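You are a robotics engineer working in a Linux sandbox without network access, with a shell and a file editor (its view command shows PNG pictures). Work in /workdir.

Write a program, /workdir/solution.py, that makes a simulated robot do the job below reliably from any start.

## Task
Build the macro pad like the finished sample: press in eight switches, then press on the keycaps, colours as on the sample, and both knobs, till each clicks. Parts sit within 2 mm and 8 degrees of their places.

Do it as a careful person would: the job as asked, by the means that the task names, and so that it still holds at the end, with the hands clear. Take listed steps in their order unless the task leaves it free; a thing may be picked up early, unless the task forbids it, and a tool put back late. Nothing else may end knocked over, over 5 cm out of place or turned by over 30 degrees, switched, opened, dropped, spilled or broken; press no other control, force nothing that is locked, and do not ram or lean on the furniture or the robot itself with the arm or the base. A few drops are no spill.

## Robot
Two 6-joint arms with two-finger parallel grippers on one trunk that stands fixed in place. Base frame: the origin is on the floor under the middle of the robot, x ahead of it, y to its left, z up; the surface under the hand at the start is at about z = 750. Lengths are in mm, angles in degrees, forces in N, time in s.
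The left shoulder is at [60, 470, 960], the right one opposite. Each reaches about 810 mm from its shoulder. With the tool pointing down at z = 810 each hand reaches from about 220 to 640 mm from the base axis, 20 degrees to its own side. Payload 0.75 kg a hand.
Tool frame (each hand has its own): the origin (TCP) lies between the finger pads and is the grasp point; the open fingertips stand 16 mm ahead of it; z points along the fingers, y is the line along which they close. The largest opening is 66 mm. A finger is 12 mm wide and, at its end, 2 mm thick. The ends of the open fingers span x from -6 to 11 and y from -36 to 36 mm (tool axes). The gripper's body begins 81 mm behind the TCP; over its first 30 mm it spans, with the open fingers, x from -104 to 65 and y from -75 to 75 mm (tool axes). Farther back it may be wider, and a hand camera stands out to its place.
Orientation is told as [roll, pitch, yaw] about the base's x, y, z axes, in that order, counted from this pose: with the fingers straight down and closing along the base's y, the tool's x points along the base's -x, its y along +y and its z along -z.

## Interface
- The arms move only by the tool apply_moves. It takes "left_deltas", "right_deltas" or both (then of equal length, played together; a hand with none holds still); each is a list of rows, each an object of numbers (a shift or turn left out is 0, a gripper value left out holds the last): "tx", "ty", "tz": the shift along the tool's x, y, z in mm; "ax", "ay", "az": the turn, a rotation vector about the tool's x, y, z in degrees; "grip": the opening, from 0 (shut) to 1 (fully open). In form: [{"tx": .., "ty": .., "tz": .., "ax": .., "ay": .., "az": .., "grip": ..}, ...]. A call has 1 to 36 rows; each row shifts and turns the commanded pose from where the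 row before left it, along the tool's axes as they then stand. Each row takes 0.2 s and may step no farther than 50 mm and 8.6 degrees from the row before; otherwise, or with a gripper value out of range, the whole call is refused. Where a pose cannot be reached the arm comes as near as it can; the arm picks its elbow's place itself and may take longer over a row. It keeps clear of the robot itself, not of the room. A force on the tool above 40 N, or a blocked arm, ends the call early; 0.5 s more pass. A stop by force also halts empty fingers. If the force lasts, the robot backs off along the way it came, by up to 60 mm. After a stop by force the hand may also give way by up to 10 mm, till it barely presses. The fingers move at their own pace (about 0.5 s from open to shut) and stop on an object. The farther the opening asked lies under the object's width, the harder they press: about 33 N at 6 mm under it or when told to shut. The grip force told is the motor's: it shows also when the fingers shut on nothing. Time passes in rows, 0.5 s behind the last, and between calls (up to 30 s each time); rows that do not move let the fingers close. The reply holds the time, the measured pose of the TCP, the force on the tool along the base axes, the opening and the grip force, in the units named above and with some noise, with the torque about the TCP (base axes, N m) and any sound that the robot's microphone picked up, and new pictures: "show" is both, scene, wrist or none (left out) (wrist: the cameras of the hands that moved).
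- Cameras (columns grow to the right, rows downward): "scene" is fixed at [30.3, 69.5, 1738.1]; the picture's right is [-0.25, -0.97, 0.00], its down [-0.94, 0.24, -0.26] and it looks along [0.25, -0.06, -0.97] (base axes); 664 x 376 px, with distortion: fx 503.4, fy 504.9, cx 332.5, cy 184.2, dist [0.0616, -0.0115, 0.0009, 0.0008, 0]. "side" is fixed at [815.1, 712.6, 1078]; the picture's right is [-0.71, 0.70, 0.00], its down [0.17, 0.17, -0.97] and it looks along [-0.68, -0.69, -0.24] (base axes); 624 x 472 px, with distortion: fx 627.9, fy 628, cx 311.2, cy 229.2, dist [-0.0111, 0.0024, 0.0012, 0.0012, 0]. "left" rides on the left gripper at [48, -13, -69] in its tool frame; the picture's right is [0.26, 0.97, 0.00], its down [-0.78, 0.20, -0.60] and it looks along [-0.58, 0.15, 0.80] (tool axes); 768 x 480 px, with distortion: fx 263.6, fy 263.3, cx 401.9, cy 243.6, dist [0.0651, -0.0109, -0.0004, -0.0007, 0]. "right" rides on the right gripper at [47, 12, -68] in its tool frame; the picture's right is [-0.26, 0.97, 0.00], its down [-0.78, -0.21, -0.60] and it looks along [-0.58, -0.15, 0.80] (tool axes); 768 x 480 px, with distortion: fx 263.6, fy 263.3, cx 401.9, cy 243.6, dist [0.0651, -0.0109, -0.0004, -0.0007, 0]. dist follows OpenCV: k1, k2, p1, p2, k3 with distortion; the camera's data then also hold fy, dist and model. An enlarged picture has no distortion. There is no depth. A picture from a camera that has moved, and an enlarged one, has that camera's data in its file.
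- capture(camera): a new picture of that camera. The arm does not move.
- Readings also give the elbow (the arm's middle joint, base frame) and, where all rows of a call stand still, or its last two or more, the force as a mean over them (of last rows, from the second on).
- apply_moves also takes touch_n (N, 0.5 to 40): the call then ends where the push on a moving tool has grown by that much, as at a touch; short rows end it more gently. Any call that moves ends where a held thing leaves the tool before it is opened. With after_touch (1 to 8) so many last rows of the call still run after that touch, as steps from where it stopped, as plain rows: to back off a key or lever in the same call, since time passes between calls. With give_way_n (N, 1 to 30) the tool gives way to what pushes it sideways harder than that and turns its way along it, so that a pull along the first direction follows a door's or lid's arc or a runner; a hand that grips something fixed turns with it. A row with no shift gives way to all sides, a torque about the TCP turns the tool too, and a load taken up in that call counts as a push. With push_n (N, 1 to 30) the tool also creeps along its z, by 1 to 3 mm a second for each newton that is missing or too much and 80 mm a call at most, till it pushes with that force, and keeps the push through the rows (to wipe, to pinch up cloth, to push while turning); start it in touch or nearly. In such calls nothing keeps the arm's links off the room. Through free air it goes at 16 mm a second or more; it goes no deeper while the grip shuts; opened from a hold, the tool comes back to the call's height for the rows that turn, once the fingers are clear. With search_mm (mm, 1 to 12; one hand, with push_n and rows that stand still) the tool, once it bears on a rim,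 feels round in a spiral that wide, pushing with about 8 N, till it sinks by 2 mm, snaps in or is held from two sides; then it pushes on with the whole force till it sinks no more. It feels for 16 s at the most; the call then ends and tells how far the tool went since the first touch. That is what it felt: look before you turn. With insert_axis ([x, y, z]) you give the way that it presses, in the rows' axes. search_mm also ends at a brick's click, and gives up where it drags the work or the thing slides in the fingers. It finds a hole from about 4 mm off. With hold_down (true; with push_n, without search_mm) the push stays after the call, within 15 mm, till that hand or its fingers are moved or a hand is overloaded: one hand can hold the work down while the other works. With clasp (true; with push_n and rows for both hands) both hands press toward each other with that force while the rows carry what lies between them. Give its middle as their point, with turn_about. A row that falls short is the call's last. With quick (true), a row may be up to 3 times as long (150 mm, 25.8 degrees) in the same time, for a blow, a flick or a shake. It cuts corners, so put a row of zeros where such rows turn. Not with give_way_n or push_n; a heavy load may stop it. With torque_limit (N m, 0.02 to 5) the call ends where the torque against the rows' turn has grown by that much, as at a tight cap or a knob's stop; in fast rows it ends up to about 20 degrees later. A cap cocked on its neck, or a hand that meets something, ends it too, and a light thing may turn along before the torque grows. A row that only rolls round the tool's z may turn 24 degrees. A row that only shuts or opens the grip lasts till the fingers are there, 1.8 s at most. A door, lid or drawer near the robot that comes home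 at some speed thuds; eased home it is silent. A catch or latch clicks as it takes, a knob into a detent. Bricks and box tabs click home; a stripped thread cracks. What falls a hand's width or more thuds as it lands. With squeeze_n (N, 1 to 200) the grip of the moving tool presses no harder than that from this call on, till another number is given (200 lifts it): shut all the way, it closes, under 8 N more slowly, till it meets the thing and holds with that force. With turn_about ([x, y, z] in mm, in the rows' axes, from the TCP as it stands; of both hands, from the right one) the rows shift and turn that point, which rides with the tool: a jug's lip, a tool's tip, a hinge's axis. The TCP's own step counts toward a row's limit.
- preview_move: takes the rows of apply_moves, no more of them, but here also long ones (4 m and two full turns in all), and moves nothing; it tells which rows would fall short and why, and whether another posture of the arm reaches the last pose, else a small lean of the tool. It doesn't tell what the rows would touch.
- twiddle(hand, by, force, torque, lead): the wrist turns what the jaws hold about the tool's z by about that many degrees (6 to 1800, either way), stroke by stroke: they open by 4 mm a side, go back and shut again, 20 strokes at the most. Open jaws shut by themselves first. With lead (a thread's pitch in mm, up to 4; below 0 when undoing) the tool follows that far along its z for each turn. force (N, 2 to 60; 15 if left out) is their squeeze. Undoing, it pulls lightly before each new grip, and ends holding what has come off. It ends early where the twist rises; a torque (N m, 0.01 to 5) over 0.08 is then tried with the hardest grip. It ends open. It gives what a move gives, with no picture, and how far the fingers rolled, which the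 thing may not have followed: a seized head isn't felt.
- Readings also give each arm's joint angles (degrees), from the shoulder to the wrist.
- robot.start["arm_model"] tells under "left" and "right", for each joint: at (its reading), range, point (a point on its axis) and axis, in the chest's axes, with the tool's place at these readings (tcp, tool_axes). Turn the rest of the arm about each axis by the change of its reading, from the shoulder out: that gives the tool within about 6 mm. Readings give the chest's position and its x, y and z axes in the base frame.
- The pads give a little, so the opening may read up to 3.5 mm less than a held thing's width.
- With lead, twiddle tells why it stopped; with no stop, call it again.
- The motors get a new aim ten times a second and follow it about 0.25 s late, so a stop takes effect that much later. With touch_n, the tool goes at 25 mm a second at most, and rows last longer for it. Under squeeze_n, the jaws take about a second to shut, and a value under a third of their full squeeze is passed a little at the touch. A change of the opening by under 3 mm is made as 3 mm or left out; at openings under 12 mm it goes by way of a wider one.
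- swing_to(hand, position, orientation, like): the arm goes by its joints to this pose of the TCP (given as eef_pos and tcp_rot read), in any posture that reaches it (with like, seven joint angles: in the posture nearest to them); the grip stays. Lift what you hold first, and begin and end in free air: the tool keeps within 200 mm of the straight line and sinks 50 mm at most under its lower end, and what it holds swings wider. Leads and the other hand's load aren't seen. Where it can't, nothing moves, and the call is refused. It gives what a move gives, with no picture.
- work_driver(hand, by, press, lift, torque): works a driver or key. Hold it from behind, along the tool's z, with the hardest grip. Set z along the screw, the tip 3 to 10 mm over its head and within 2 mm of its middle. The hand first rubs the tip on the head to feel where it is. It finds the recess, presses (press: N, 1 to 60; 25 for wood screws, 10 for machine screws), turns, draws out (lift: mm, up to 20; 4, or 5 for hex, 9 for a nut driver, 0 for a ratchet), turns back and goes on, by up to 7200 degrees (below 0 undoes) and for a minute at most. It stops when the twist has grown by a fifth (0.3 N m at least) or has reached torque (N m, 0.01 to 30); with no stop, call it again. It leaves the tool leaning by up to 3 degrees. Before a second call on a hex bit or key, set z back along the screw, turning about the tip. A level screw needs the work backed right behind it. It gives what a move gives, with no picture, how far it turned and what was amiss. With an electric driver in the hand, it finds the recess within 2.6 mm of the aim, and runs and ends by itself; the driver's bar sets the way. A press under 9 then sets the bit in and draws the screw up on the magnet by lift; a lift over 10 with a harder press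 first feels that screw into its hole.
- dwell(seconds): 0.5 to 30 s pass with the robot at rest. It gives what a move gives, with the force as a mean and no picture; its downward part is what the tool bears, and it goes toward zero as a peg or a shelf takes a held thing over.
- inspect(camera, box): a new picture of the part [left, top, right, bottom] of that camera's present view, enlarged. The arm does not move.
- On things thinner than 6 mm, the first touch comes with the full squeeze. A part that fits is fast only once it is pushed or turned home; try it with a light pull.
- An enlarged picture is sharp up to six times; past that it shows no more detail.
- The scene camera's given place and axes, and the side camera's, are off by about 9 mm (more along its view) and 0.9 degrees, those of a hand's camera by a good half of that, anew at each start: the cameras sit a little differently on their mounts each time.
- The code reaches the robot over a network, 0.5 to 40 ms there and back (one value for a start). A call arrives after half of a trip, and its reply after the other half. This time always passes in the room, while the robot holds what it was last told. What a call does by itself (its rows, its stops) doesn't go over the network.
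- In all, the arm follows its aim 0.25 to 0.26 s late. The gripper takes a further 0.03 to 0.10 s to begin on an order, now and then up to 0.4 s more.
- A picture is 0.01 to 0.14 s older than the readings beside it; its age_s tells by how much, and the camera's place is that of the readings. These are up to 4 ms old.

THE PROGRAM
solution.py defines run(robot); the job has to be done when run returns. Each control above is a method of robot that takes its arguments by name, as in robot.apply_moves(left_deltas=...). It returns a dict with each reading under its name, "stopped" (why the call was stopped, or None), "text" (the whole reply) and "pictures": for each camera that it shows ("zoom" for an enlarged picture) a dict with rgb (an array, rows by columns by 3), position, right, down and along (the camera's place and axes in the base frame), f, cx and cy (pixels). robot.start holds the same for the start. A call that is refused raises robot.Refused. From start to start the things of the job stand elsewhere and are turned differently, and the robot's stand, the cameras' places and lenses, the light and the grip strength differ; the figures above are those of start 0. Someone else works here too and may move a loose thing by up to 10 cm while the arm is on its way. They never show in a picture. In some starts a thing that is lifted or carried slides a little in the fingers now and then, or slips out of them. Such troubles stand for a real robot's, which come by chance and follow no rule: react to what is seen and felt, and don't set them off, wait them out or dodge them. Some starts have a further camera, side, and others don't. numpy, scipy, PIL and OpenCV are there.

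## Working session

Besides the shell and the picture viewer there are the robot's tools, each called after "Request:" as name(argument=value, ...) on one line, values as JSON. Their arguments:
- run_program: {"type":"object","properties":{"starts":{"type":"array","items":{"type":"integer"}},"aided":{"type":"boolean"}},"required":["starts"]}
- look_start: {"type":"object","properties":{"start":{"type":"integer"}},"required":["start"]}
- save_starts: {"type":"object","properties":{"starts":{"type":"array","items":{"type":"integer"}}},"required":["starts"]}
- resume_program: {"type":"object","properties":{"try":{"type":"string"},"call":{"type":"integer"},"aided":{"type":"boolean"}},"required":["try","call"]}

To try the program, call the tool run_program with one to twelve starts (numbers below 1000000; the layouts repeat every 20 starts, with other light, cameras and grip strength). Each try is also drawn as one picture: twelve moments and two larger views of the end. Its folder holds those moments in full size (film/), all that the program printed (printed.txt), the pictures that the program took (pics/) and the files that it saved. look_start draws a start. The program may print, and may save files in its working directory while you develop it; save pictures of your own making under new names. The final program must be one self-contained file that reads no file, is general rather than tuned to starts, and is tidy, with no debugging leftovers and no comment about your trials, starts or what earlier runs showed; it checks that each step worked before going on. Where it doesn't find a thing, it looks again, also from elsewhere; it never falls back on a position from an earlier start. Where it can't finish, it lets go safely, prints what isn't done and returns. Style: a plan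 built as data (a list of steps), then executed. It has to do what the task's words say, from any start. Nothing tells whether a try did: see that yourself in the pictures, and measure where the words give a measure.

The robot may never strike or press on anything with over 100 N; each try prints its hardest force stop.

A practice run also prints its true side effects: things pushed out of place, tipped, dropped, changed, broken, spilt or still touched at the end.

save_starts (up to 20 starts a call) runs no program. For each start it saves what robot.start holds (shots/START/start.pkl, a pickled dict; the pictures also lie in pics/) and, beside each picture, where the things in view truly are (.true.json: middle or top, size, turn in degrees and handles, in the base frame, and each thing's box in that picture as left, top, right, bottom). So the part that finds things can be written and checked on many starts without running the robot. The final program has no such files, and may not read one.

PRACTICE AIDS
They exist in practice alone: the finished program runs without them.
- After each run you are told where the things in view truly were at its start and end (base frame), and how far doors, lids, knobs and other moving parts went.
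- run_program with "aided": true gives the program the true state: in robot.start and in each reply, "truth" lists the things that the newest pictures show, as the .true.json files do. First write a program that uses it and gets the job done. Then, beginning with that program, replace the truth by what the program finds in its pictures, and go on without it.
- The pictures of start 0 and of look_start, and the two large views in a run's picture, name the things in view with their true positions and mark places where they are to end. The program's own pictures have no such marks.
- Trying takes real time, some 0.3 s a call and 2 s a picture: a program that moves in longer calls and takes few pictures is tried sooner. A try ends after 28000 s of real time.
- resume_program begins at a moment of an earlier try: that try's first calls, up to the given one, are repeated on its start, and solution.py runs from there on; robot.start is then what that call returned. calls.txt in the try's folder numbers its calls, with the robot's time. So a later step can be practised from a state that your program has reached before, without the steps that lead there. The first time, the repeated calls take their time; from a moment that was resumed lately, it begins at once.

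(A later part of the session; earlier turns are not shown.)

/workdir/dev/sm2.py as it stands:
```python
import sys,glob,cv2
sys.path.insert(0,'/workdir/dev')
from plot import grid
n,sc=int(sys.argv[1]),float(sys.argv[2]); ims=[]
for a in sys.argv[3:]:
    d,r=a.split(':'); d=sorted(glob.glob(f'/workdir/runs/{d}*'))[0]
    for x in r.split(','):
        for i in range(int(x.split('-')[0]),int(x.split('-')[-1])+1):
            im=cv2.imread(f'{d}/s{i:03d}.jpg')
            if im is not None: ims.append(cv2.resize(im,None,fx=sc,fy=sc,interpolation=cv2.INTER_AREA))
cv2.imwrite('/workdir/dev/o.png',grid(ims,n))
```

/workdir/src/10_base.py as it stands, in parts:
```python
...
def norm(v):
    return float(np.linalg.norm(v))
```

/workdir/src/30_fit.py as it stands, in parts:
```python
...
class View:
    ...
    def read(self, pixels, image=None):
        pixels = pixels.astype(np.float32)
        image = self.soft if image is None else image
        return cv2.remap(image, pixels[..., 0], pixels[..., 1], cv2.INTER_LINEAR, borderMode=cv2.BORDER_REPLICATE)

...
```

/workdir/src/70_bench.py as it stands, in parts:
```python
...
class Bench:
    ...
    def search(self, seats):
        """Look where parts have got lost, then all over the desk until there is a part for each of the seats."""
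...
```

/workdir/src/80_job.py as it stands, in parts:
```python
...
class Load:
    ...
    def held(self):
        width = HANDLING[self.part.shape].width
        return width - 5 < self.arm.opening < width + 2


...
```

```bash
cd /workdir; awk '/PICK switch/{c++} c>=10' runs/031_start54/log.txt | grep -n "" | sed -n 1,175p | cut -c1-210
```

```text
1:PICK switch [570.6 141.9 758.2] yaw 46 tilt 23 by left lean 22 yaw 136 strain 48.3 t 430.4 call 374
2:  snap 79 confirm switch 0.70 v0.88 [571.2 146.6 751.9] yaw 46 tilt 23 moved [ 0.6  4.7 -6.2 -0.  -0.1  0.2] t 436.0
3:  snap 80 pick switch 0.70 v1.00 [571.2 146.2 752.1] yaw 46 tilt 23 moved [ 0.  -0.5  0.2  0.1  0.  -0. ] t 437.9
4:  snap 81 pick switch 0.70 v1.00 [571.1 146.5 751.9] yaw 46 tilt 23 moved [-0.1  0.3 -0.2  0.1  0.  -0. ] t 439.5
5:  snap 82 pick switch 0.70 v1.00 [571.2 146.3 752.3] yaw 46 tilt 23 moved [ 0.1 -0.2  0.4  0.  -0.   0. ] t 441.2
6:  snap 83 pick switch 0.71 v1.00 [571.1 146.5 752.4] yaw 46 tilt 23 moved [-0.1  0.2  0.   0.  -0.   0. ] t 442.9
7:   held 14.6 [ 3.  -0.  -2.9] t 444.1
8:PUT [401. 244. 772.] lean 22 part [394.4 243.9 756.8] yaw -90 tilt 23 t 444.1
9:     F2 at 400.32 248.46 756.32 f [-5.4  3.6 17.6] op 14.6
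10:scan [397. 243. 766.] 200 15 True t 455.4 loose 10
11:  snap 84 spots [397. 243. 760.]
12:  snap 85 id switch 0.78 v1.00 [393. 243. 760.] t0 at [394. 243. 759.] fl 750.0
13:PICK switch [392.6 242.9 760.3] yaw 1 tilt 0 by left lean 0 yaw 1 strain 0.5 t 457.1 call 394
14:  snap 86 confirm switch 0.72 v1.00 [392.9 243.5 758.4] yaw 1 tilt 0 moved [ 0.4  0.6 -2.   0.1 -0.   0.1] t 459.9
15:  snap 87 pick switch 0.68 v1.00 [393.1 243.3 758.9] yaw 1 tilt 0 moved [ 0.2 -0.3  0.5 -0.  -0.1 -0.1] t 461.9
16:  snap 88 pick switch 0.70 v1.00 [392.7 243.2 758.9] yaw 1 tilt 0 moved [-0.4 -0.1  0.  -0.   0.   0. ] t 463.5
17:   held 14.4 [-0.1 -0.  -0.9] t 464.7
18:INSERT switch 8 t 464.7
19:  snap 89 see_load switch 0.61 v0.87 [452.8  82.1 799.5] yaw -89 tilt 11 moved [-0.5 -0.7  2.8 -0.4 10.6  0. ] t 468.7
20:  snap 90 case 0.76 v0.44 [427.8  93.4 768. ] yaw -89 tilt 0 moved [ 0.2   0.06  0.26  0.09  0.09 -0.05] sd [0.04 0.09 0.13 0.21 0.22 0.07]
21:     lined miss [-0.4   0.34] h 1.9 tries 1.1 stretch 529 tilt 11 lag [[0.0, 0.6, -0.2], [0.0, -0.0, 0.3]]
22:     F0 at 0.20 0.02 6.38 f [-5.8  6.5  7.7] op 14.4
23:     F3 at 0.10 0.03 6.38 f [-5.   5.9  8.6] op 14.4
24:     F6 at 0.01 -0.07 6.38 f [-1.9  2.9  8.5] op 14.4
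25:  snap 91 see_load switch 0.63 v0.87 [455.   82.  780.4] yaw -89 tilt 1 moved [-0.  -0.1  0.6  0.   0.   0.1] t 476.8
26:  snap 92 case 0.76 v0.40 [427.8  93.3 768.3] yaw -89 tilt 0 moved [ 0.03 -0.14  0.29 -0.16  0.11  0.04] sd [0.03 0.11 0.1  0.17 0.16 0.06]
27:     lined miss [ 0.66 -0.55] h 4.0 tries 5.2 stretch 530 tilt 10 lag [[0.0, 0.7, -0.2], [0.0, 0.2, -0.0]]
28:     F0 at 0.49 1.81 5.61 f [-6.9  7.2  4.4] op 14.4
29:     F3 at 0.46 1.82 5.62 f [-6.3  5.9  7.2] op 14.4
30:     F6 at 0.41 1.81 5.61 f [-4.8  3.5  9.9] op 14.4
31:  snap 93 see_load switch 0.62 v0.88 [456.3  81.8 779.9] yaw -89 tilt 1 moved [ 0.   0.1  0.  -0.  -0.  -0.1] t 491.4
32:  snap 94 case 0.78 v0.40 [427.5  93.5 767.9] yaw -89 tilt 0 moved [-0.4   0.26 -0.39  0.05 -0.04 -0.03] sd [0.03 0.1  0.1  0.17 0.16 0.06]
33:     lined miss [-0.47 -0.03] h 3.0 tries 0.0 stretch 529 tilt 11 lag [[0.0, 0.7, -0.2], [0.0, 0.2, -0.0]]
34:     F0 at 1.74 0.27 7.29 f [-8.1  7.2  6.5] op 14.4
35:     F3 at 1.74 0.27 7.29 f [-6.3  7.7  7.9] op 14.4
36:     F6 at 1.64 0.27 7.29 f [-5.7  5.8  8.6] op 14.4
37:  snap 95 see_load switch 0.62 v0.88 [454.6  79.6 780.9] yaw -89 tilt 1 moved [-0.1 -0.3 -0.   0.  -0.  -0. ] t 497.3
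38:  snap 96 case 0.77 v0.40 [427.6  93.1 768. ] yaw -89 tilt 0 moved [ 0.07 -0.4   0.04 -0.06  0.01 -0.05] sd [0.03 0.14 0.11 0.18 0.17 0.06]
39:     lined miss [0.41 0.3 ] h 2.7 tries 2.1 stretch 528 tilt 11 lag [[0.1, 0.8, -0.2], [-0.0, 0.3, -0.0]]
40:     F0 at -1.31 1.83 5.90 f [-2.8  2.1  5.1] op 14.4
41:     F3 at -1.36 1.81 5.79 f [-7.4  7.5  6.5] op 14.4
42:     F6 at -1.36 1.91 5.79 f [-2.   1.7 11.3] op 14.4
43:  snap 97 see_load switch 0.63 v0.87 [457.3  82.  780.3] yaw -90 tilt 0 moved [-0.1  0.3 -0.  -0.  -0.   0. ] t 506.8
44:  snap 98 case 0.76 v0.40 [427.4  93.7 768. ] yaw -89 tilt 0 moved [-0.13  0.61  0.01  0.04 -0.03  0.28] sd [0.03 0.14 0.11 0.17 0.16 0.06]
45:     lined miss [-0.17 -0.47] h 3.9 tries 5.1 stretch 529 tilt 11 lag [[0.1, 0.9, -0.2], [-0.0, 0.2, -0.1]]
46:     F0 at 0.52 1.48 5.89 f [-6.6  7.3  6. ] op 14.4
47:     F3 at 0.52 1.48 5.89 f [ 1.7 -1.7 10.7] op 14.4
48:     F6 at 0.52 1.48 5.89 f [-5.5  6.4  9.4] op 14.4
49:  snap 99 see_load switch 0.60 v0.87 [458.5  80.9 780.3] yaw -90 tilt 0 moved [-0.2 -0.2  0.3 -0.   0.  -0. ] t 521.5
50:  snap 100 case 0.76 v0.39 [427.5  93.6 768. ] yaw -89 tilt 0 moved [ 0.07 -0.06  0.07  0.06 -0.02 -0.  ] sd [0.03 0.14 0.11 0.17 0.16 0.06]
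51:     lined miss [0.1  0.26] h 3.8 tries 0.0 stretch 529 tilt 11 lag [[0.1, 1.0, -0.2], [-0.0, 0.3, -0.3]]
52:     F0 at 0.47 -0.09 7.24 f [-7.4  6.8  6.3] op 14.4
53:     F3 at 0.44 0.02 7.24 f [-3.7  3.7  7.5] op 14.4
54:     F6 at 0.34 0.02 7.24 f [-0.8  0.6 10.1] op 14.4
55:press home switch 8: the part doesn't go into switch 8
56:RECOVER t 527.4 call 457 [(array([454.,  78., 801.]), 14.4), (array([ 269., -471., 1005.]), 65.8)]
57:PUT [396. 244. 778.] lean 0 part [392.5 242.3 762.1] yaw 1 tilt 11 t 528.8
58:     F2 at 388.43 247.13 758.33 f [-6.5  3.1 18.1] op 14.6
59:scan [394. 242. 767.] 200 15 True t 538.5 loose 10
60:  snap 101 spots [394. 242. 760.]
61:  snap 102 id switch 0.78 v1.00 [393. 242. 760.] t0 at [394. 242. 759.] fl 750.0
62:PICK switch [392.9 242.4 760.5] yaw 1 tilt 0 by left lean 0 yaw 1 strain 0.5 t 540.2 call 467
63:  snap 103 confirm switch 0.73 v1.00 [393.1 242.8 758. ] yaw 1 tilt 0 moved [ 0.1  0.4 -2.5  0.1 -0.   0.1] t 542.9
64:  snap 104 pick switch 0.67 v1.00 [393.5 242.4 758.6] yaw 1 tilt 0 moved [ 0.4 -0.5  0.6 -0.  -0.1 -0. ] t 545.0
65:  snap 105 pick switch 0.69 v1.00 [393.3 242.4 758.6] yaw 1 tilt 0 moved [-0.1  0.   0.1  0.  -0.   0. ] t 546.6
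66:   held 14.6 [0.7 0.  0.3] t 547.8
67:INSERT switch 8 t 547.8
68:  snap 106 see_load switch 0.45 v0.81 [452.5  82.6 798.4] yaw -93 tilt 6 moved [-0.6 -1.1  4.4  0.3 -6.3 -3.9] t 551.8
69:  snap 107 case 0.78 v0.43 [427.5  93.6 768.4] yaw -89 tilt 0 moved [-0.08 -0.02  0.35  0.06 -0.08 -0.05] sd [0.04 0.09 0.13 0.21 0.22 0.07]
70:     lined miss [0.14 0.52] h 1.5 tries 3.1 stretch 571 tilt 6 lag [[0.0, 0.1, -0.2], [0.0, 0.5, 0.0]]
71:     F0 at -0.72 0.09 5.26 f [-10.5   9.8   3.2] op 14.6
72:     F3 at -0.73 0.20 5.26 f [-9.1  9.3  4.2] op 14.6
73:     F6 at -0.73 0.20 5.16 f [ 2.1 -0.7  8.9] op 14.6
74:  snap 108 see_load switch 0.49 v0.81 [453.8  85.5 771.3] yaw -89 tilt 1 moved [ 0.5 -0.5  0.2 -0.   0.   0.2] t 563.4
75:  snap 109 case 0.78 v0.39 [427.6  93.5 767.9] yaw -89 tilt 0 moved [ 0.13 -0.08 -0.43 -0.17 -0.18  0.07] sd [0.04 0.07 0.1  0.16 0.16 0.06]
76:   resync left 563.4 go
77:     lined miss [0.43 0.74] h 2.8 tries 6.2 stretch 572 tilt 6 lag [[0.0, 0.3, -0.1], [0.1, 0.7, -0.2]]
78:     F0 at -1.01 2.34 5.46 f [-9.   9.1  3. ] op 14.6
79:     F3 at -1.01 2.44 5.46 f [-8.   6.4  4.4] op 14.6
80:     F6 at -1.01 2.51 5.30 f [-2.6  1.5  8.1] op 14.6
81:  snap 110 see_load switch 0.48 v0.81 [458.2  84.3 776.1] yaw -89 tilt 2 moved [ 0.   0.1  0.2 -0.   0.   0.1] t 580.4
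82:  snap 111 case 0.79 v0.41 [427.6  93.7 768.3] yaw -89 tilt 0 moved [ 0.05  0.17  0.41 -0.   -0.02  0.  ] sd [0.04 0.09 0.11 0.17 0.17 0.06]
83:     lined miss [0.85 0.21] h 2.3 tries 6.2 stretch 571 tilt 5 lag [[-0.0, 0.7, -0.3], [0.0, 0.6, -0.2]]
84:     F0 at 1.40 1.85 6.18 f [-9.3  8.1  3.7] op 14.6
85:     F3 at 1.38 1.85 6.19 f [0.4 1.3 7. ] op 14.6
86:     F6 at 1.38 1.95 6.19 f [-9.4  8.4  6. ] op 14.6
87:  snap 112 see_load switch 0.50 v0.80 [457.4  80.7 778.6] yaw -89 tilt 2 moved [ 0.4 -0.2  0.2 -0.1 -0.   0.3] t 596.8
88:  snap 113 case 0.79 v0.40 [427.5  93.1 768. ] yaw -89 tilt 0 moved [-0.18 -0.55 -0.3   0.09  0.07 -0.03] sd [0.04 0.1  0.11 0.18 0.18 0.06]
89:     lined miss [ 0.37 -0.26] h 3.0 tries 4.1 stretch 570 tilt 6 lag [[-0.0, 0.9, -0.6], [0.1, 0.3, 0.1]]
90:     F0 at 0.16 1.30 5.72 f [-7.2  8.8  6.4] op 14.6
91:     F3 at 0.16 1.40 5.72 f [ 1.3 -0.1  9.9] op 14.6
92:     F6 at 0.16 1.40 5.72 f [-1.5  1.1 11. ] op 14.6
93:  snap 114 see_load switch 0.49 v0.81 [457.4  82.4 779.8] yaw -89 tilt 1 moved [-0.   0.1  0.1 -0.   0.   0. ] t 609.8
94:  snap 115 case 0.79 v0.41 [427.6  93.4 768. ] yaw -89 tilt 0 moved [ 0.13  0.32  0.02 -0.02 -0.04 -0.01] sd [0.04 0.1  0.11 0.17 0.17 0.06]
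95:     lined miss [0.31 0.32] h 5.1 tries 6.2 stretch 571 tilt 5 lag [[-0.0, 0.9, -0.5], [0.1, 0.3, -0.2]]
96:     F0 at -0.23 1.09 5.97 f [-10.3   9.1   5.6] op 14.6
97:     F3 at -0.23 1.19 5.87 f [-10.8   9.2   8.3] op 14.4
98:     F6 at -0.33 1.19 5.87 f [-9.1  7.8  8.7] op 14.6
99:  snap 116 see_load switch 0.50 v0.80 [456.   83.7 779.9] yaw -88 tilt 1 moved [-0.1  0.1 -0.2 -0.1  0.   0.1] t 626.3
100:  snap 117 case 0.78 v0.41 [427.5  93.4 768.1] yaw -89 tilt 0 moved [-0.07 -0.09  0.1  -0.03  0.    0.07] sd [0.04 0.1  0.11 0.19 0.19 0.06]
101:     lined miss [-0.13  0.34] h 2.0 tries 0.0 stretch 569 tilt 6 lag [[-0.0, 1.0, -0.6], [0.1, 0.3, 0.0]]
102:     F0 at 0.03 -0.52 5.68 f [-10.7   9.3   7.5] op 14.4
103:     F3 at 0.09 -0.46 5.57 f [-7.3  6.4  8.4] op 14.4
104:     F6 at 0.09 -0.46 5.57 f [-8.2  7.7 10. ] op 14.4
105:press home switch 8: the part doesn't go into switch 8
106:RECOVER t 632.1 call 543 [(array([457.,  78., 796.]), 14.6), (array([ 269., -471., 1005.]), 65.8)]
107:PUT [397. 241. 778.] lean 0 part [393.4 240.4 762.5] yaw -2 tilt 6 t 633.7
108:   resync left 633.7 travel
109:     F2 at 399.79 234.56 758.24 f [-5.7  6.8 17.4] op 14.6
110:PICK switch [394.5 240.2 758.9] yaw -2 tilt 0 by left lean 0 yaw -92 strain 0.4 t 644.0 call 551
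111:  snap 118 confirm switch 0.69 v1.00 [392.9 241.9 758.6] yaw 1 tilt 0 moved [-1.6  1.7 -0.3  0.1  0.3  3.3] t 648.3
112:  snap 119 pick switch 0.60 v1.00 [393.3 241.7 758.9] yaw 1 tilt 0 moved [ 0.3 -0.1  0.3  0.1  0.2  0.1] t 650.2
113:  snap 120 pick switch 0.59 v1.00 [393.4 242.  759.2] yaw 1 tilt 0 moved [0.2 0.3 0.3 0.  0.1 0.1] t 651.9
114:  snap 121 pick switch 0.58 v1.00 [393.  241.9 759.1] yaw 1 tilt 0 moved [-0.5 -0.1 -0.1  0.   0.1 -0.1] t 653.4
115:   held 14.4 [ 0.3 -0.  -0.9] t 654.7
116:INSERT switch 8 t 654.7
117:  snap 122 see_load switch 0.66 v0.75 [454.1  83.6 799.2] yaw -89 tilt 6 moved [ 0.9  0.4  2.   0.1 -6.  -0.2] t 657.3
118:  snap 123 case 0.78 v0.44 [427.5  93.8 768.2] yaw -89 tilt 0 moved [-0.05  0.42  0.11  0.13  0.17 -0.08] sd [0.04 0.08 0.13 0.21 0.22 0.07]
119:     lined miss [ 0.25 -0.16] h 2.7 tries 0.0 stretch 570 tilt 6 lag [[-0.0, 0.1, -0.2], [0.0, 0.2, 0.4]]
120:     F0 at 0.31 0.44 4.45 f [-9.4  8.5  5.1] op 14.4
121:     F3 at 0.61 0.73 4.45 f [-7.1  6.9  6.3] op 14.4
122:     F6 at 0.51 0.73 4.35 f [ 1.  -1.6 12. ] op 14.4
123:PRESS switch 8 t 665.9
124:  snap 124 case 0.82 v0.41 [427.3  93.5 768.1] yaw -89 tilt 0 moved [-0.17 -0.28 -0.14 -0.06 -0.16  0.01] sd [0.04 0.08 0.13 0.2  0.2  0.06]
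125:  snap 125 check_seated switch 0.65 v0.98 [457.6  81.9 766.2] yaw -90 tilt 21 moved [  3.    0.    1.5   0.9 -21.2  -0.9] t 665.9
126:press home switch 8: the part doesn't sit in switch 8
127:RECOVER t 665.9 call 572 [(array([459.,  79., 808.]), 20.4), (array([ 269., -471., 1005.]), 65.8)]
128:   resync left 665.9 travel
129:   resync left 669.5 travel
130:spots [(0.0, [512.0, 221.0]), (0.0, [512.0, 222.0]), (0.0, [512.0, 223.0]), (0.0, [513.0, 221.0]), (0.0, [513.0, 222.0])]
131:PICK switch [457.6  81.9 766.2] yaw -90 tilt 21 by left lean 0 yaw 0 strain 76.4 t 673.5 call 577
132:   resync left 673.5 travel
133:  snap 126 confirm switch 0.74 v1.00 [457.9  83.2 765.3] yaw -90 tilt 21 moved [ 0.4  1.3 -0.9 -0.1  0.3 -0.1] t 676.2
134:  snap 127 pick switch 0.72 v1.00 [457.8  83.  765.2] yaw -90 tilt 21 moved [-0.1 -0.2 -0.1 -0.1  0.  -0.1] t 678.3
135:  snap 128 pick switch 0.72 v1.00 [457.5  82.7 765.8] yaw -91 tilt 21 moved [-0.3 -0.3  0.5  0.1  0.5 -1. ] t 680.0
136:   resync left 680.0 go
137:  snap 129 pick switch 0.74 v1.00 [455.4  82.7 764.2] yaw -89 tilt 0 moved [-2.1 -0.  -1.6 -0.7 20.6  1.5] t 682.4
138:   resync left 682.4 go
139:  snap 130 pick switch 0.73 v1.00 [455.4  82.9 764.4] yaw -89 tilt 0 moved [-0.1  0.2  0.3  0.2  0.1  0.1] t 684.8
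140:   resync left 684.8 go
141:  snap 131 pick switch 0.70 v1.00 [455.5  82.9 764.2] yaw -89 tilt 0 moved [ 0.2  0.  -0.3  0.   0.  -0.1] t 687.3
142:   !! 693.9 ['heard: snap'] None [462.  82. 790.]
143:   held 10.9 [5.3 0.1 6.3] t 693.9
144:PUT [515. 221. 772.] lean 0 part [506.7 220.9 746.7] yaw 0 tilt 1 t 693.9
145:   !! 696.3 [] stopped in row 7 (left hand): the held thing left the tool; the commanded pose is now the measured one [463.  81. 790.]
146:press home switch 8: the left hand was stopped in row 7 (left hand): the held thing left the tool; the commanded pose is now the measured one
147:RECOVER t 696.3 call 596 [(array([517., 222., 818.]), 0.0), (array([ 269., -471., 1005.]), 65.8)]
148:scan [496. 167. 807.] 200 15 True t 696.3 loose 10
149:   resync left 696.3 travel
150:  snap 132 spots [496. 167. 760.]
151:  snap 133 id switch 0.70 v0.84 [437. 201. 765.] t0 at [433. 205. 759.] fl 750.0
152:PICK switch [436.6 201.5 764.6] yaw 10 tilt 0 by left lean 0 yaw 10 strain 0.4 t 699.4 call 600
153:  snap 134 confirm switch 0.76 v1.00 [436.4 202.4 762.5] yaw 10 tilt 0 moved [-0.2  0.9 -2.1  0.2  0.   0. ] t 703.1
154:  snap 135 pick switch 0.73 v1.00 [436.4 202.1 762.7] yaw 10 tilt 0 moved [ 0.  -0.2  0.2  0.2  0.   0. ] t 705.1
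155:  snap 136 pick switch 0.71 v1.00 [436.8 202.5 762.9] yaw 10 tilt 0 moved [ 0.4  0.4  0.2  0.1  0.1 -0. ] t 706.7
156:   resync left 706.7 go
157:  snap 137 pick switch 0.72 v1.00 [436.9 202.5 762.9] yaw 10 tilt 0 moved [ 0.1  0.1 -0.1  0.   0.1 -0. ] t 709.2
158:   resync left 709.2 go
159:  snap 138 pick switch 0.72 v1.00 [437.  202.1 762.9] yaw 10 tilt 0 moved [ 0.1 -0.4  0.   0.2  0.1  0.1] t 711.6
160:   resync left 711.6 go
161:  snap 139 pick switch 0.73 v1.00 [437.1 202.3 762.7] yaw 10 tilt 0 moved [ 0.1  0.3 -0.2  0.1  0.1 -0. ] t 714.1
162:   !! 715.2 [] stopped in row 1 (left hand): the force on the tool passed its limit at 45 N (the readings are from after the stop); the commanded pose is now the measured one [442. 203. 790.]
163:press home switch 8: the left hand was stopped in row 1 (left hand): the force on the tool passed its limit at 45 N (the readings are from after the stop); the commanded pose is now the measured one
164:RECOVER t 715.2 call 616 [(array([442., 201., 790.]), 14.7), (array([ 269., -471., 1005.]), 65.8)]
165:   resync left 715.2 travel
166:PICK switch [437.1 202.3 762.7] yaw 10 tilt 0 by left lean 0 yaw 10 strain 0.4 t 717.5 call 618
167:  snap 140 confirm switch 0.73 v1.00 [436.4 202.  762.1] yaw 10 tilt 0 moved [-0.7 -0.3 -0.6  0.  -0.  -0. ] t 719.5
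168:  snap 141 pick switch 0.73 v1.00 [436.8 201.9 762.5] yaw 10 tilt 0 moved [ 0.3 -0.1  0.4  0.1  0.   0. ] t 721.7
169:  snap 142 pick switch 0.72 v1.00 [436.9 201.8 762.9] yaw 10 tilt 0 moved [ 0.1 -0.1  0.4  0.1  0.1 -0.1] t 723.4
170:   resync left 723.4 go
171:  snap 143 pick switch 0.73 v1.00 [437.  201.9 762.8] yaw 10 tilt 0 moved [ 0.1  0.2 -0.2  0.1  0.1  0. ] t 725.9
172:   resync left 725.9 go
173:  snap 144 pick switch 0.72 v1.00 [437.2 201.9 762.9] yaw 10 tilt 0 moved [ 0.1 -0.1  0.1  0.1  0.1  0. ] t 728.4
174:   resync left 728.4 go
175:   !! 731.1 [] stopped in row 4 (left hand): the force on the tool passed its limit at 45 N (the readings are from after the stop); the commanded pose is now the measured one [441. 202. 790.]
```

```bash
cd /workdir; cat > dev/ins2.py <<'E'
import sys,re,glob,numpy as np
kind,pre=sys.argv[1:3]
for d in sorted(glob.glob(f'runs/{pre}*')):
    L=open(d+'/log.txt').read().split('\n'); out=[]
    pick=held=None
    for i,l in enumerate(L):
        if l.startswith('PICK'): pick=l; last=None
        if ' pick ' in l: last=l
        if l.startswith('   held'): held=l
        if l.startswith('INSERT '+kind):
            sl=next(x for x in L[i:] if 'see_load' in x)
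            f=[x for x in L[i:i+14] if x.startswith('     F')]
            sc=re.search(r'see_load \w+ ([\d.]+)',sl).group(1)
            mv=np.array(re.search(r'moved \[(.*?)\]',sl).group(1).split(),float)
            z=re.search(r'\[(.*?)\]',last).group(1).split()[2]
            lean=re.search(r'lean (-?\d+)',pick).group(1)
            h=[x.split()[4] for x in f[:3]]
            out.append(f"  {l.split()[2]} z{z} lean {lean:>3} {held[8:32]:24s} sc {sc} mv {mv[:3]} rot {np.linalg.norm(mv[3:5]):.0f} h {h[-1] if h else None}")
    print(d); print('\n'.join(out))
E
python3 dev/ins2.py switch 031
```

```text
runs/031_start41
  1 z749.9 lean   8 14.6 [-0.4 -0.  -0. ] t  sc 0.56 mv [ 0.3 -0.4 -0.3] rot 0 h 3.88
  2 z750.4 lean   8 14.6 [-0.3  0.  -1.6] t  sc 0.57 mv [ 0.  -0.4 -0.4] rot 1 h 3.31
  3 z750.4 lean  15 14.6 [-0.1 -0.  -1.7] t  sc 0.55 mv [ 0.3  1.4 -0.3] rot 0 h 3.46
  4 z750.3 lean  15 14.6 [-0.1 -0.  -1. ] t  sc 0.52 mv [-0.8 -0.6 -0.8] rot 0 h 2.91
  4 z759.2 lean  15 14.6 [ 1.2  0.1 -1.1] t  sc 0.57 mv [-1.4  1.1  4.3] rot 16 h 6.20
  4 z750.8 lean -15 14.6 [ 0.2  0.  -0.8] t  sc 0.54 mv [0.2 0.1 0.6] rot 0 h 3.98
  5 z754.7 lean -22 14.6 [-0.4 -0.  -1. ] t  sc 0.55 mv [0.8 1.  0.5] rot 1 h 3.58
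  6 z750.5 lean -22 14.6 [ 1.  -0.  -0.7] t  sc 0.53 mv [0.4 0.3 0.7] rot 0 h 3.41
  7 z758.9 lean  22 14.3 [1.1 0.1 0.9] t 579 sc 0.54 mv [-1.1  0.8  2.7] rot 11 h 4.87
  7 z759.3 lean  22 14.2 [-0.2  0.  -1. ] t  sc 0.47 mv [-0.1  0.6 -0.2] rot 7 h 756.74
  7 z759. lean  22 14.6 [-0.7  0.   1. ] t  sc 0.59 mv [-0.1 -0.1  0.2] rot 0 h -0.10
  7 z759.4 lean  22 14.3 [-0.7 -0.  -1. ] t  sc 0.48 mv [-0.5 -0.3 -0.9] rot 10 h 755.65
  7 z759.3 lean  22 14.6 [ 0.4  0.  -0.4] t  sc 0.56 mv [-1.6  0.1  4. ] rot 16 h 758.05
  7 z759.1 lean  22 14.2 [ 0.7  0.  -1.5] t  sc 0.57 mv [-0.6  1.1  0.9] rot 8 h 5.01
  7 z759.2 lean  22 14.2 [0.9 0.  0.2] t 882 sc 0.55 mv [-0.3  0.3  1.7] rot 5 h 3.10
  8 z750.3 lean  22 14.6 [ 1.4  0.  -0.1] t  sc 0.56 mv [-0.9 -1.5  0.1] rot 0 h 2.93
  8 z759.3 lean  22 14.6 [-0.1  0.  -1. ] t  sc 0.60 mv [0.1 0.7 1.6] rot 2 h 758.29
  8 z759.2 lean  22 14.3 [ 0.   0.  -0.9] t  sc 0.57 mv [-1.  -0.7  2.7] rot 14 h 1.79
  8 z759.5 lean  22 14.6 [ 1.4  0.1 -1.2] t  sc 0.59 mv [-1.5  1.2  3.3] rot 15 h 5.02
  8 z759.2 lean  22 14.3 [ 0.4 -0.  -1.4] t  sc 0.50 mv [0.1 0.6 2.4] rot 7 h None
runs/031_start43
  1 z750.8 lean   0 14.4 [-0.3  0.   0.3] t  sc 0.59 mv [ 0.8 -0.1 -0.3] rot 0 h 4.46
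  2 z750.5 lean   0 14.4 [-1.8  0.   0.9] t  sc 0.63 mv [ 1.3 -0.9  0.2] rot 2 h 2.19
  3 z750.6 lean   0 14.4 [ 0.6 -0.  -0.6] t  sc 0.60 mv [0.8 0.8 0.5] rot 0 h 4.37
  4 z750.7 lean   8 14.4 [-0.9 -0.  -1.2] t  sc 0.57 mv [-0.4 -1.9  0.2] rot 1 h 2.52
  5 z750.1 lean   8 14.4 [ 1.4 -0.  -0.4] t  sc 0.55 mv [ 0.4  0.1 -0.4] rot 0 h 2.34
  6 z750.3 lean   8 14.4 [ 0.3  0.  -1.1] t  sc 0.56 mv [-1.4 -1.1 -0.3] rot 0 h 3.62
  7 z750. lean  22 14.4 [ 1.6 -0.  -2.2] t  sc 0.55 mv [-0.6 -0.2 -0.2] rot 0 h 4.90
  8 z750.4 lean -22 14.4 [ 0.7  0.  -1.2] t  sc 0.55 mv [ 1.3 -1.1 -0. ] rot 0 h 2.72
runs/031_start45
  1 z750.6 lean   0 14.5 [ 0.4 -0.  -2. ] t  sc 0.68 mv [ 1.  -0.  -0.3] rot 0 h 3.28
  2 z750.4 lean   0 14.5 [ 0.4 -0.  -0.2] t  sc 0.63 mv [-0.8  0.  -0.2] rot 0 h 4.28
  3 z750.5 lean   0 14.6 [ 0.3 -0.  -0.8] t  sc 0.66 mv [ 1.2 -0.7  0.4] rot 1 h 4.76
  4 z749.9 lean   0 14.5 [-0.5 -0.  -0.4] t  sc 0.66 mv [-0.9 -0.6  0.2] rot 0 h 3.93
  5 z749.6 lean   0 14.6 [ 0.1 -0.  -0.8] t  sc 0.66 mv [-1.1 -0.7 -0.3] rot 0 h 3.92
  6 z749.8 lean   0 14.5 [ 1.  -0.  -1.3] t  sc 0.62 mv [-0.8 -0.9 -0.5] rot 0 h 3.50
  7 z750. lean   0 14.5 [-0.1 -0.   0.3] t  sc 0.67 mv [-1.  -0.9  0.2] rot 0 h 1.27
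  8 z750.1 lean   0 14.5 [ 0.6 -0.  -1.7] t  sc 0.66 mv [-0.8 -0.5 -0.1] rot 0 h 3.49
runs/031_start46
  1 z749.9 lean   0 14.4 [-1.1 -0.  -0.3] t  sc 0.59 mv [ 1.  -0.3  0. ] rot 0 h 1.14
  2 z750.5 lean   0 14.4 [-0.4  0.   0.2] t  sc 0.59 mv [-0.1 -0.3 -0.2] rot 0 h 2.84
  3 z750.1 lean   0 14.4 [ 0.3 -0.  -0.4] t  sc 0.60 mv [-0.7  0.8 -0.1] rot 0 h 5.42
  4 z749.7 lean   0 14.4 [-0.  -0.  -1.2] t  sc 0.60 mv [-0.4  0.8  0.4] rot 0 h 4.11
  5 z749.7 lean   0 14.4 [ 0.5 -0.   0.6] t  sc 0.58 mv [0.1 0.4 0.1] rot 0 h 3.58
  6 z749.7 lean   0 14.4 [1.  0.  0.2] t 344 sc 0.59 mv [ 1.1  0.6 -0.3] rot 0 h 0.81
  7 z750.1 lean   0 14.4 [-0.2  0.   0.6] t  sc 0.58 mv [-0.8  0.2 -0.6] rot 0 h 3.08
  8 z750.2 lean   0 14.4 [ 2.3  0.1 -2.9] t  sc 0.58 mv [-0.3 -0.1  0.3] rot 0 h 3.78
runs/031_start48
  1 z749.7 lean   0 14.6 [ 0.  -0.  -0.7] t  sc 0.62 mv [ 0.5 -0.3 -0.2] rot 0 h 1.49
  2 z749.8 lean   0 14.6 [ 1.2 -0.  -1.5] t  sc 0.66 mv [-1.3 -0.1 -0.5] rot 1 h 4.34
  3 z750. lean   0 14.6 [ 1.  -0.  -0.6] t  sc 0.66 mv [-1.4  0.  -0.2] rot 0 h 2.69
  4 z749.8 lean   0 14.6 [ 0.1  0.  -0.6] t  sc 0.63 mv [-1.4  0.5 -0.4] rot 0 h 2.21
  5 z749.2 lean   0 14.6 [ 0.1 -0.  -0.5] t  sc 0.64 mv [-1.   0.8  0.2] rot 0 h 4.64
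  6 z749.5 lean   0 14.6 [-0.5 -0.   0.2] t  sc 0.66 mv [ 0.7  0.3 -0. ] rot 0 h 3.55
  7 z749.1 lean   8 14.6 [ 0.3 -0.  -0.1] t  sc 0.69 mv [0.3 0.5 0.4] rot 0 h 1.83
  8 z750.4 lean   8 14.6 [ 4.1  0.1 -3.1] t  sc 0.60 mv [ 1.3 -0.8  0.3] rot 2 h 2.69
  8 z749.8 lean   0 14.6 [-0. -0. -1.] t 474 sc 0.66 mv [-0.5 -0.1  0.5] rot 0 h 3.66
runs/031_start49
  1 z749.3 lean  15 14.4 [-0.7  0.  -1. ] t  sc 0.60 mv [-1.1 -1.3  0.6] rot 0 h 3.63
  2 z749.5 lean   8 14.4 [-1.6  0.  -0.4] t  sc 0.61 mv [ 0.3 -0.6 -0.2] rot 0 h 2.53
  3 z749.6 lean  -8 14.4 [-0.4 -0.  -0.8] t  sc 0.53 mv [1.1 0.3 0.6] rot 0 h 3.84
  4 z749. lean   0 14.4 [-0.4  0.  -0.8] t  sc 0.66 mv [-0.1 -0.   1.1] rot 0 h 3.50
  5 z749.3 lean   0 14.4 [ 0.   0.  -0.5] t  sc 0.64 mv [ 1.1 -0.5  0.1] rot 0 h 1.54
  6 z750.2 lean  -8 14.4 [ 0.1  0.  -0.4] t  sc 0.54 mv [ 0.4 -0.3 -0.4] rot 0 h 1.67
  7 z749.4 lean  -8 14.4 [-0.5  0.  -1.4] t  sc 0.56 mv [-0.2 -0.7  0.3] rot 0 h 3.09
  8 z749.7 lean  15 14.4 [-0.3 -0.  -1.6] t  sc 0.65 mv [ 0.4  1.9 -0.8] rot 0 h 3.47
runs/031_start50
  1 z750. lean   0 14.4 [1.3 0.  0.3] t 123 sc 0.71 mv [-1.   0.3  0.4] rot 0 h 3.59
  2 z755.2 lean   0 14.4 [ 0.4  0.  -0.9] t  sc 0.70 mv [-0.5  0.4  1.1] rot 7 h 4.64
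  3 z750.1 lean   8 14.4 [ 0.8 -0.  -1. ] t  sc 0.72 mv [0.2 0.1 0.1] rot 0 h 4.00
  4 z750.1 lean   8 14.4 [-0.  -0.   0.5] t  sc 0.72 mv [ 0.   0.4 -0.2] rot 0 h 3.19
  5 z750. lean   0 14.4 [ 0.2  0.  -2.7] t  sc 0.71 mv [0.  0.1 0.2] rot 0 h 4.65
  6 z750.5 lean   0 14.4 [ 0.1  0.  -1. ] t  sc 0.74 mv [ 0.   0.7 -0.3] rot 0 h 2.54
  7 z750. lean   0 14.4 [ 0.5  0.  -0. ] t  sc 0.74 mv [0.3 0.4 0.1] rot 0 h 3.91
  8 z750.5 lean  -8 14.4 [-2.5 -0.  -1.9] t  sc 0.75 mv [0.3 0.4 0.4] rot 0 h 4.83
  8 z750.5 lean  -8 14.4 [-1.4  0.  -1.1] t  sc 0.73 mv [-0.4  0.7 -0.3] rot 0 h 3.18
runs/031_start52

runs/031_start53
  1 z750. lean   0 14.6 [ 0.7  0.  -0.4] t  sc 0.59 mv [-0.2 -0.  -0.4] rot 0 h 3.25
  2 z749.6 lean   0 14.6 [ 0.4 -0.  -1.3] t  sc 0.56 mv [0.1 0.5 0.3] rot 0 h 4.04
  3 z749.9 lean  -8 14.6 [0.1 0.  0.3] t 313 sc 0.51 mv [-0.7 -0.4 -0.2] rot 0 h 1.40
  4 z750.1 lean  15 14.6 [ 1.2 -0.  -1.2] t  sc 0.51 mv [-0.5 -0.2 -0.1] rot 2 h 3.66
  5 z749.9 lean   8 14.6 [ 1.1 -0.   0.3] t  sc 0.53 mv [-0.4  0.1 -0.1] rot 1 h 5.32
  6 z750.3 lean   8 14.6 [ 0.5 -0.  -0.3] t  sc 0.53 mv [ 0.2  1.5 -0.8] rot 3 h 5.07
  7 z750.3 lean  15 14.6 [-0.1  0.  -0.2] t  sc 0.50 mv [-0.7  1.1 -0. ] rot 0 h 4.40
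  8 z751. lean -15 14.6 [-0.7  0.  -1.1] t  sc 0.51 mv [-0.2 -0.3  0.1] rot 0 h 6.29
runs/031_start54
  1 z749.9 lean   0 14.6 [ 0.  0. -1.] t 118 sc 0.62 mv [-0.5 -0.1  0. ] rot 0 h 4.37
  2 z750. lean   0 14.6 [-0.6 -0.  -1.1] t  sc 0.66 mv [ 0.1 -0.7  0.1] rot 0 h 2.90
  3 z749.6 lean   0 14.6 [ 0.6  0.  -0.2] t  sc 0.61 mv [-0.6 -0.2  0.1] rot 0 h 5.47
  4 z749. lean   0 14.6 [-1.9 -0.  -0.5] t  sc 0.62 mv [-0.4  0.1  0.7] rot 0 h 3.95
  5 z749.5 lean   0 14.6 [-1.1 -0.  -1. ] t  sc 0.61 mv [-0.2 -0.2 -0.5] rot 0 h 5.08
  6 z749.6 lean   0 14.6 [ 0.4  0.  -1.4] t  sc 0.64 mv [-0.3  0.2  0.3] rot 0 h 2.87
  7 z749.6 lean   0 14.6 [-1.3  0.  -1.4] t  sc 0.67 mv [ 0.4 -0.9  0.5] rot 0 h 3.32
  8 z758.9 lean   0 14.4 [-0.1 -0.  -0.9] t  sc 0.61 mv [-0.5 -0.7  2.8] rot 11 h 6.38
  8 z758.6 lean   0 14.6 [0.7 0.  0.3] t 547 sc 0.45 mv [-0.6 -1.1  4.4] rot 6 h 5.16
  8 z759.1 lean   0 14.4 [ 0.3 -0.  -0.9] t  sc 0.66 mv [0.9 0.4 2. ] rot 6 h 4.35
  8 z763.3 lean -15 14.6 [ 1.1 -0.   1.2] t  sc 0.56 mv [ 1.9 -1.  -1.8] rot 6 h 11.22
  8 z762.7 lean  -8 14.6 [-1.3 -0.   2.5] t  sc 0.33 mv [ 0.9  0.  -0.7] rot 7 h None
  8 z763.1 lean  -8 13.7 [-1.6  0.   2.2] t  sc 0.67 mv [-0.9 -3.9 -4. ] rot 19 h None
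```

```bash
cd /workdir; python3 dev/sm2.py 4 0.6 031_start54:79,84-89,105,106,122,125,133 ; grep -n "PICK\|PUT\|^spots" runs/031_start41/log.txt | cut -c1-170 | head -40
```

```text
54:PICK switch [491.9 323.9 753.8] yaw 33 tilt 0 by left lean 8 yaw -57 strain 1.4 t 118.2 call 122
82:PICK switch [352.5 106.  749.9] yaw 80 tilt 0 by left lean 8 yaw 80 strain 2.6 t 177.0 call 168
103:PICK switch [338.6  63.8 753. ] yaw 11 tilt 0 by left lean 15 yaw 11 strain 5.3 t 217.0 call 201
125:PICK switch [429.4  11.5 752.1] yaw -11 tilt 0 by left lean 15 yaw 169 strain 7.9 t 253.7 call 232
143:spots [(0.1, [494.0, 193.0]), (0.1, [495.0, 193.0]), (0.1, [418.0, 124.0]), (0.1, [356.0, 94.0]), (0.1, [357.0, 94.0])]
144:PICK switch [488.5  33.6 766.6] yaw -90 tilt 21 by left lean 22 yaw 180 strain 82.6 t 300.2 call 261
153:PUT [497. 197. 772.] lean 22 part [495.7 195.5 750.7] yaw 60 tilt 1 t 318.9
156:PICK switch [495.3 197.  759.7] yaw 60 tilt 0 by left lean 15 yaw 60 strain 8.0 t 334.1 call 284
203:PUT [498. 200. 777.] lean 15 part [493.6 197.1 763.7] yaw 61 tilt 15 t 427.3
208:PICK switch [617.4 235.4 751.7] yaw 4 tilt 0 by left lean -15 yaw 4 strain 7.9 t 438.9 call 374
235:PICK switch [383.6 -81.9 756. ] yaw 36 tilt 0 by left lean -22 yaw -54 strain 15.0 t 489.4 call 416
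256:PICK switch [609.9 111.5 753.2] yaw 47 tilt 0 by left lean -22 yaw -43 strain 20.4 t 524.1 call 446
278:PICK switch [494.3 197.5 760.9] yaw 61 tilt 0 by left lean 22 yaw 61 strain 19.2 t 566.6 call 481
296:PUT [499. 203. 778.] lean 22 part [494.2 198.3 761.1] yaw 61 tilt 11 t 608.9
302:PICK switch [494.1 198.6 761. ] yaw 61 tilt 0 by left lean 22 yaw 61 strain 18.4 t 621.3 call 523
314:PUT [497. 203. 778.] lean 22 part [493.9 199.8 759.2] yaw 62 tilt 7 t 635.9
316:PICK switch [494.1 199.3 757.6] yaw 62 tilt 0 by left lean 22 yaw 62 strain 18.6 t 644.6 call 543
334:spots [(0.0, [500.0, 196.0]), (0.1, [355.0, 93.0]), (0.1, [355.0, 94.0]), (0.1, [356.0, 93.0]), (0.1, [356.0, 94.0])]
335:PICK switch [536.6  54.3 767.2] yaw -95 tilt 19 by left lean 29 yaw 88 strain 88.5 t 680.1 call 571
342:PUT [504. 203. 772.] lean 29 part [500.5 194.2 755.2] yaw -123 tilt 19 t 693.2
347:PICK switch [500.8 193.7 760.6] yaw 63 tilt 0 by left lean 22 yaw -117 strain 19.1 t 704.6 call 591
358:PUT [499. 189. 778.] lean 22 part [501.  192.5 759.5] yaw -116 tilt 11 t 723.6
364:PICK switch [499.4 195.6 760.9] yaw 62 tilt 0 by left lean 22 yaw 62 strain 16.9 t 740.9 call 613
377:PUT [504. 200. 778.] lean 22 part [499.4 195.3 763.4] yaw 63 tilt 16 t 763.7
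383:PICK switch [498.3 195.2 760.8] yaw 63 tilt 0 by left lean 22 yaw 63 strain 17.0 t 775.7 call 642
427:PUT [501. 200. 777.] lean 22 part [498.  196.2 759.9] yaw 63 tilt 8 t 862.2
430:PICK switch [500.  194.8 760. ] yaw 63 tilt 0 by left lean 22 yaw 63 strain 16.7 t 871.2 call 722
455:spots [(1.1, [350.0, -3.0]), (4.2, [335.0, -52.0]), (6.0, [419.0, 33.0]), (8.1, [349.0, -104.0]), (25.9, [430.0, -153.0])]
456:PICK switch [603.4 -27.2 753.1] yaw 65 tilt 0 by right lean -41 yaw 65 strain 161.2 t 918.8 call 762
462:PUT [344.  -3. 771.] lean 41 part [349.4  -3.  750.8] yaw -0 tilt 0 t 930.1
464:PICK switch [348.6  -5.9 751.2] yaw -0 tilt 0 by left lean 22 yaw 180 strain 22.9 t 939.7 call 777
485:spots [(0.0, [496.0, 197.0]), (0.1, [367.0, 88.0]), (0.1, [358.0, 103.0]), (0.1, [358.0, 104.0]), (0.1, [358.0, 105.0])]
486:PICK switch [536.7  37.4 766.7] yaw -93 tilt 24 by left lean 29 yaw 177 strain 91.2 t 998.1 call 813
494:PUT [500. 203. 772.] lean 29 part [496.4 197.4 751.5] yaw 59 tilt 0 t 1017.7
497:PICK switch [493.3 198.3 759.9] yaw 59 tilt 0 by left lean 22 yaw 59 strain 21.5 t 1033.2 call 835
510:PUT [495. 202. 778.] lean 22 part [492.1 197.7 760.9] yaw 60 tilt 3 t 1046.5
512:PICK switch [491.6 198.5 758.6] yaw 61 tilt 0 by left lean 22 yaw 61 strain 19.5 t 1055.8 call 856
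530:spots [(0.0, [499.0, 195.0]), (0.0, [499.0, 196.0]), (0.0, [499.0, 197.0]), (0.1, [406.0, 116.0]), (0.1, [407.0, 116.0])]
531:PICK switch [533.2  40.3 766.9] yaw -95 tilt 26 by left lean 22 yaw 175 strain 88.1 t 1091.1 call 884
539:PUT [502. 199. 772.] lean 22 part [499.8 195.9 752.5] yaw 150 tilt 21 t 1108.9
```

View /workdir/dev/o.png

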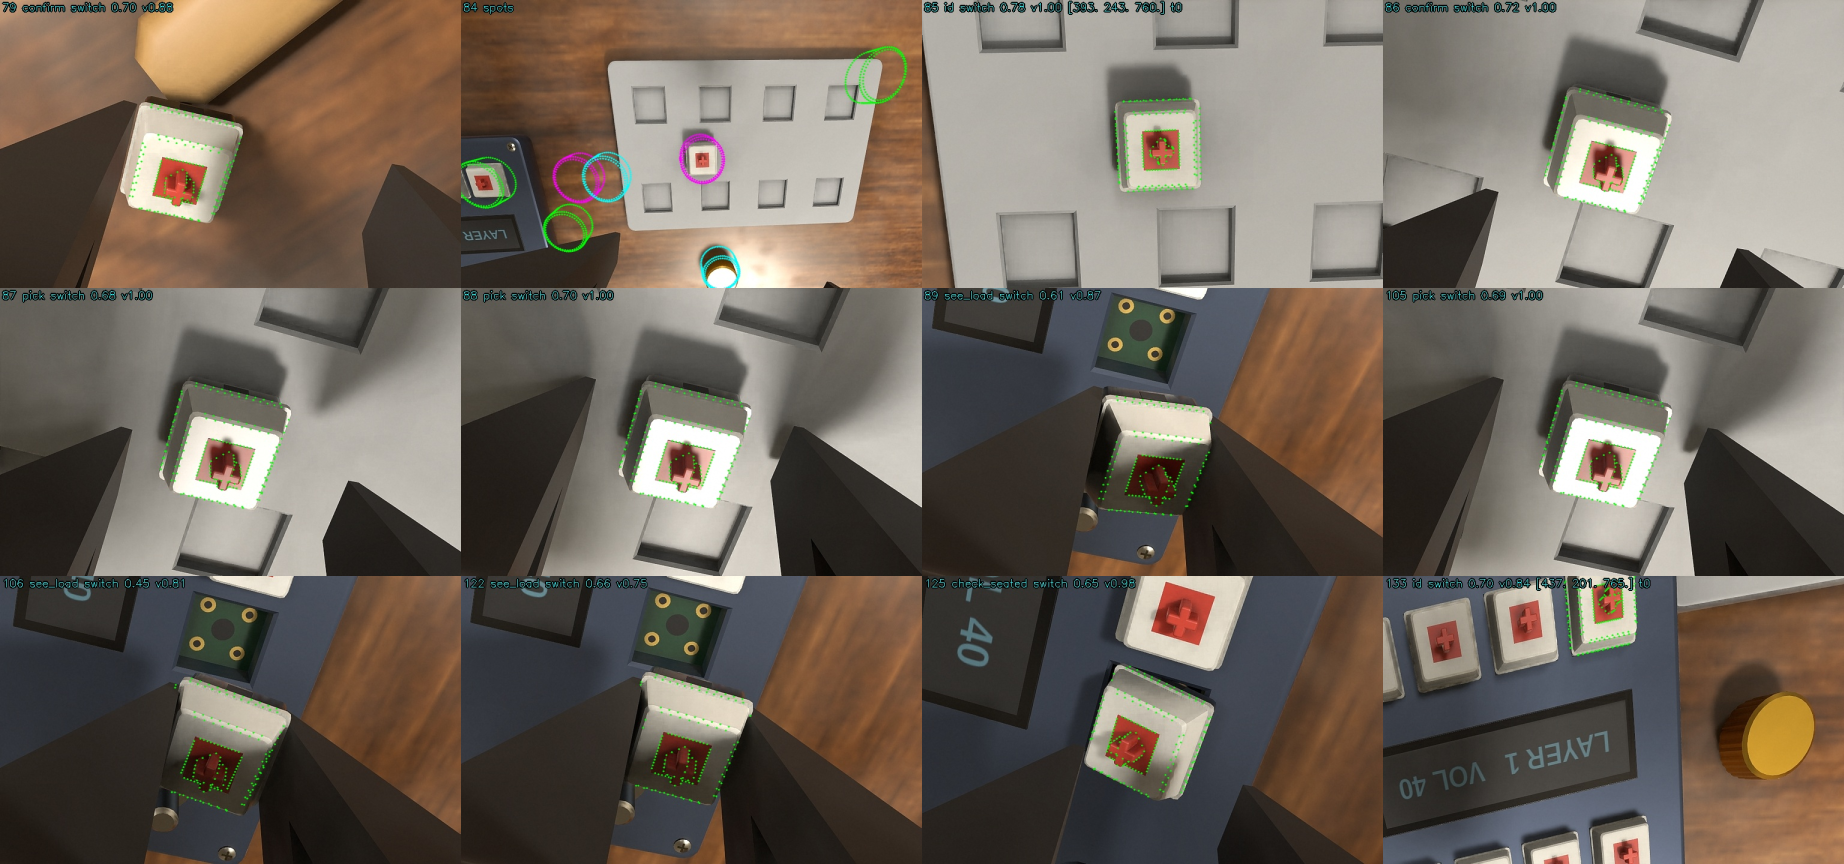

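```bash
cd /workdir; grep -n "see_load" runs/031_start54/log.txt | head -12 | cut -c1-120; python3 - <<'E'
import cv2,numpy as np,re
L=open('runs/031_start54/log.txt').read().split('\n')
n=[int(re.search(r'snap (\d+)',l).group(1)) for l in L if 'see_load' in l]
print(n)
ims=[cv2.imread(f'runs/031_start54/s{k:03d}.jpg') for k in (n[1],89,106,122)]
a=np.vstack([np.hstack(ims[:2]),np.hstack(ims[2:])])
s=cv2.imread('shots/14/pics/000_scene.png') if True else None
import glob;print(glob.glob('shots/14/pics/*'))
cv2.imwrite('dev/o.png',a)
E
```

```text
59:  snap 21 see_load switch 0.62 v0.84 [399.6 138.9 795.6] yaw 91 tilt 0 moved [-0.5 -0.1  0.  -0.4 -0.   0.2] t 120.5
80:  snap 28 see_load switch 0.66 v0.81 [401.1 117.9 798.8] yaw -90 tilt 0 moved [ 0.1 -0.7  0.1 -0.2  0.1  0. ] t 161.9
101:  snap 35 see_load switch 0.61 v0.83 [401.2  99.6 797.7] yaw 90 tilt 0 moved [-0.6 -0.2  0.1 -0.1 -0.1  0. ] t 202.8
107:  snap 37 see_load switch 0.64 v0.84 [401.3  95.4 777.4] yaw 90 tilt 1 moved [-0.1 -0.   0.1  0.  -0.1  0.1] t 221.2
131:  snap 47 see_load switch 0.62 v0.80 [397.8  85.4 793.7] yaw 91 tilt 1 moved [-0.4  0.1  0.7  0.2 -0.1  0.3] t 259.6
156:  snap 56 see_load switch 0.61 v0.82 [451.5 137.7 792.9] yaw 91 tilt 1 moved [-0.2 -0.2 -0.5 -0.2 -0.   1. ] t 303.9
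162:  snap 58 see_load switch 0.60 v0.82 [454.4 136.9 778.7] yaw 91 tilt 1 moved [ 0.  -0.1 -0.  -0.2 -0.  -0.1] t 318.8
183:  snap 65 see_load switch 0.64 v0.83 [451.4 122.7 792.9] yaw 90 tilt 1 moved [-0.3  0.2  0.3 -0.1  0.1  0.2] t 356.8
212:  snap 75 see_load switch 0.67 v0.80 [454.9 101.7 796.8] yaw -90 tilt 0 moved [ 0.4 -0.9  0.5  0.   0.1 -0.2] t 402.
247:  snap 89 see_load switch 0.61 v0.87 [452.8  82.1 799.5] yaw -89 tilt 11 moved [-0.5 -0.7  2.8 -0.4 10.6  0. ] t 468
253:  snap 91 see_load switch 0.63 v0.87 [455.   82.  780.4] yaw -89 tilt 1 moved [-0.  -0.1  0.6  0.   0.   0.1] t 476.
259:  snap 93 see_load switch 0.62 v0.88 [456.3  81.8 779.9] yaw -89 tilt 1 moved [ 0.   0.1  0.  -0.  -0.  -0.1] t 491.
[21, 28, 35, 37, 47, 56, 58, 65, 75, 89, 91, 93, 95, 97, 99, 106, 108, 110, 112, 114, 116, 122, 167, 169, 171, 188, 189, 200]
['shots/14/pics/000_scene.png', 'shots/14/pics/000_left.json', 'shots/14/pics/000_left.png', 'shots/14/pics/000_side.true.json', 'shots/14/pics/000_scene.json', 'shots/14/pics/000_scene.true.json', 'shots/14/pics/000_right.true.json', 'shots/14/pics/000_right.png', 'shots/14/pics/000_left.true.json', 'shots/14/pics/000_side.json', 'shots/14/pics/000_right.json', 'shots/14/pics/000_side.png']
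```

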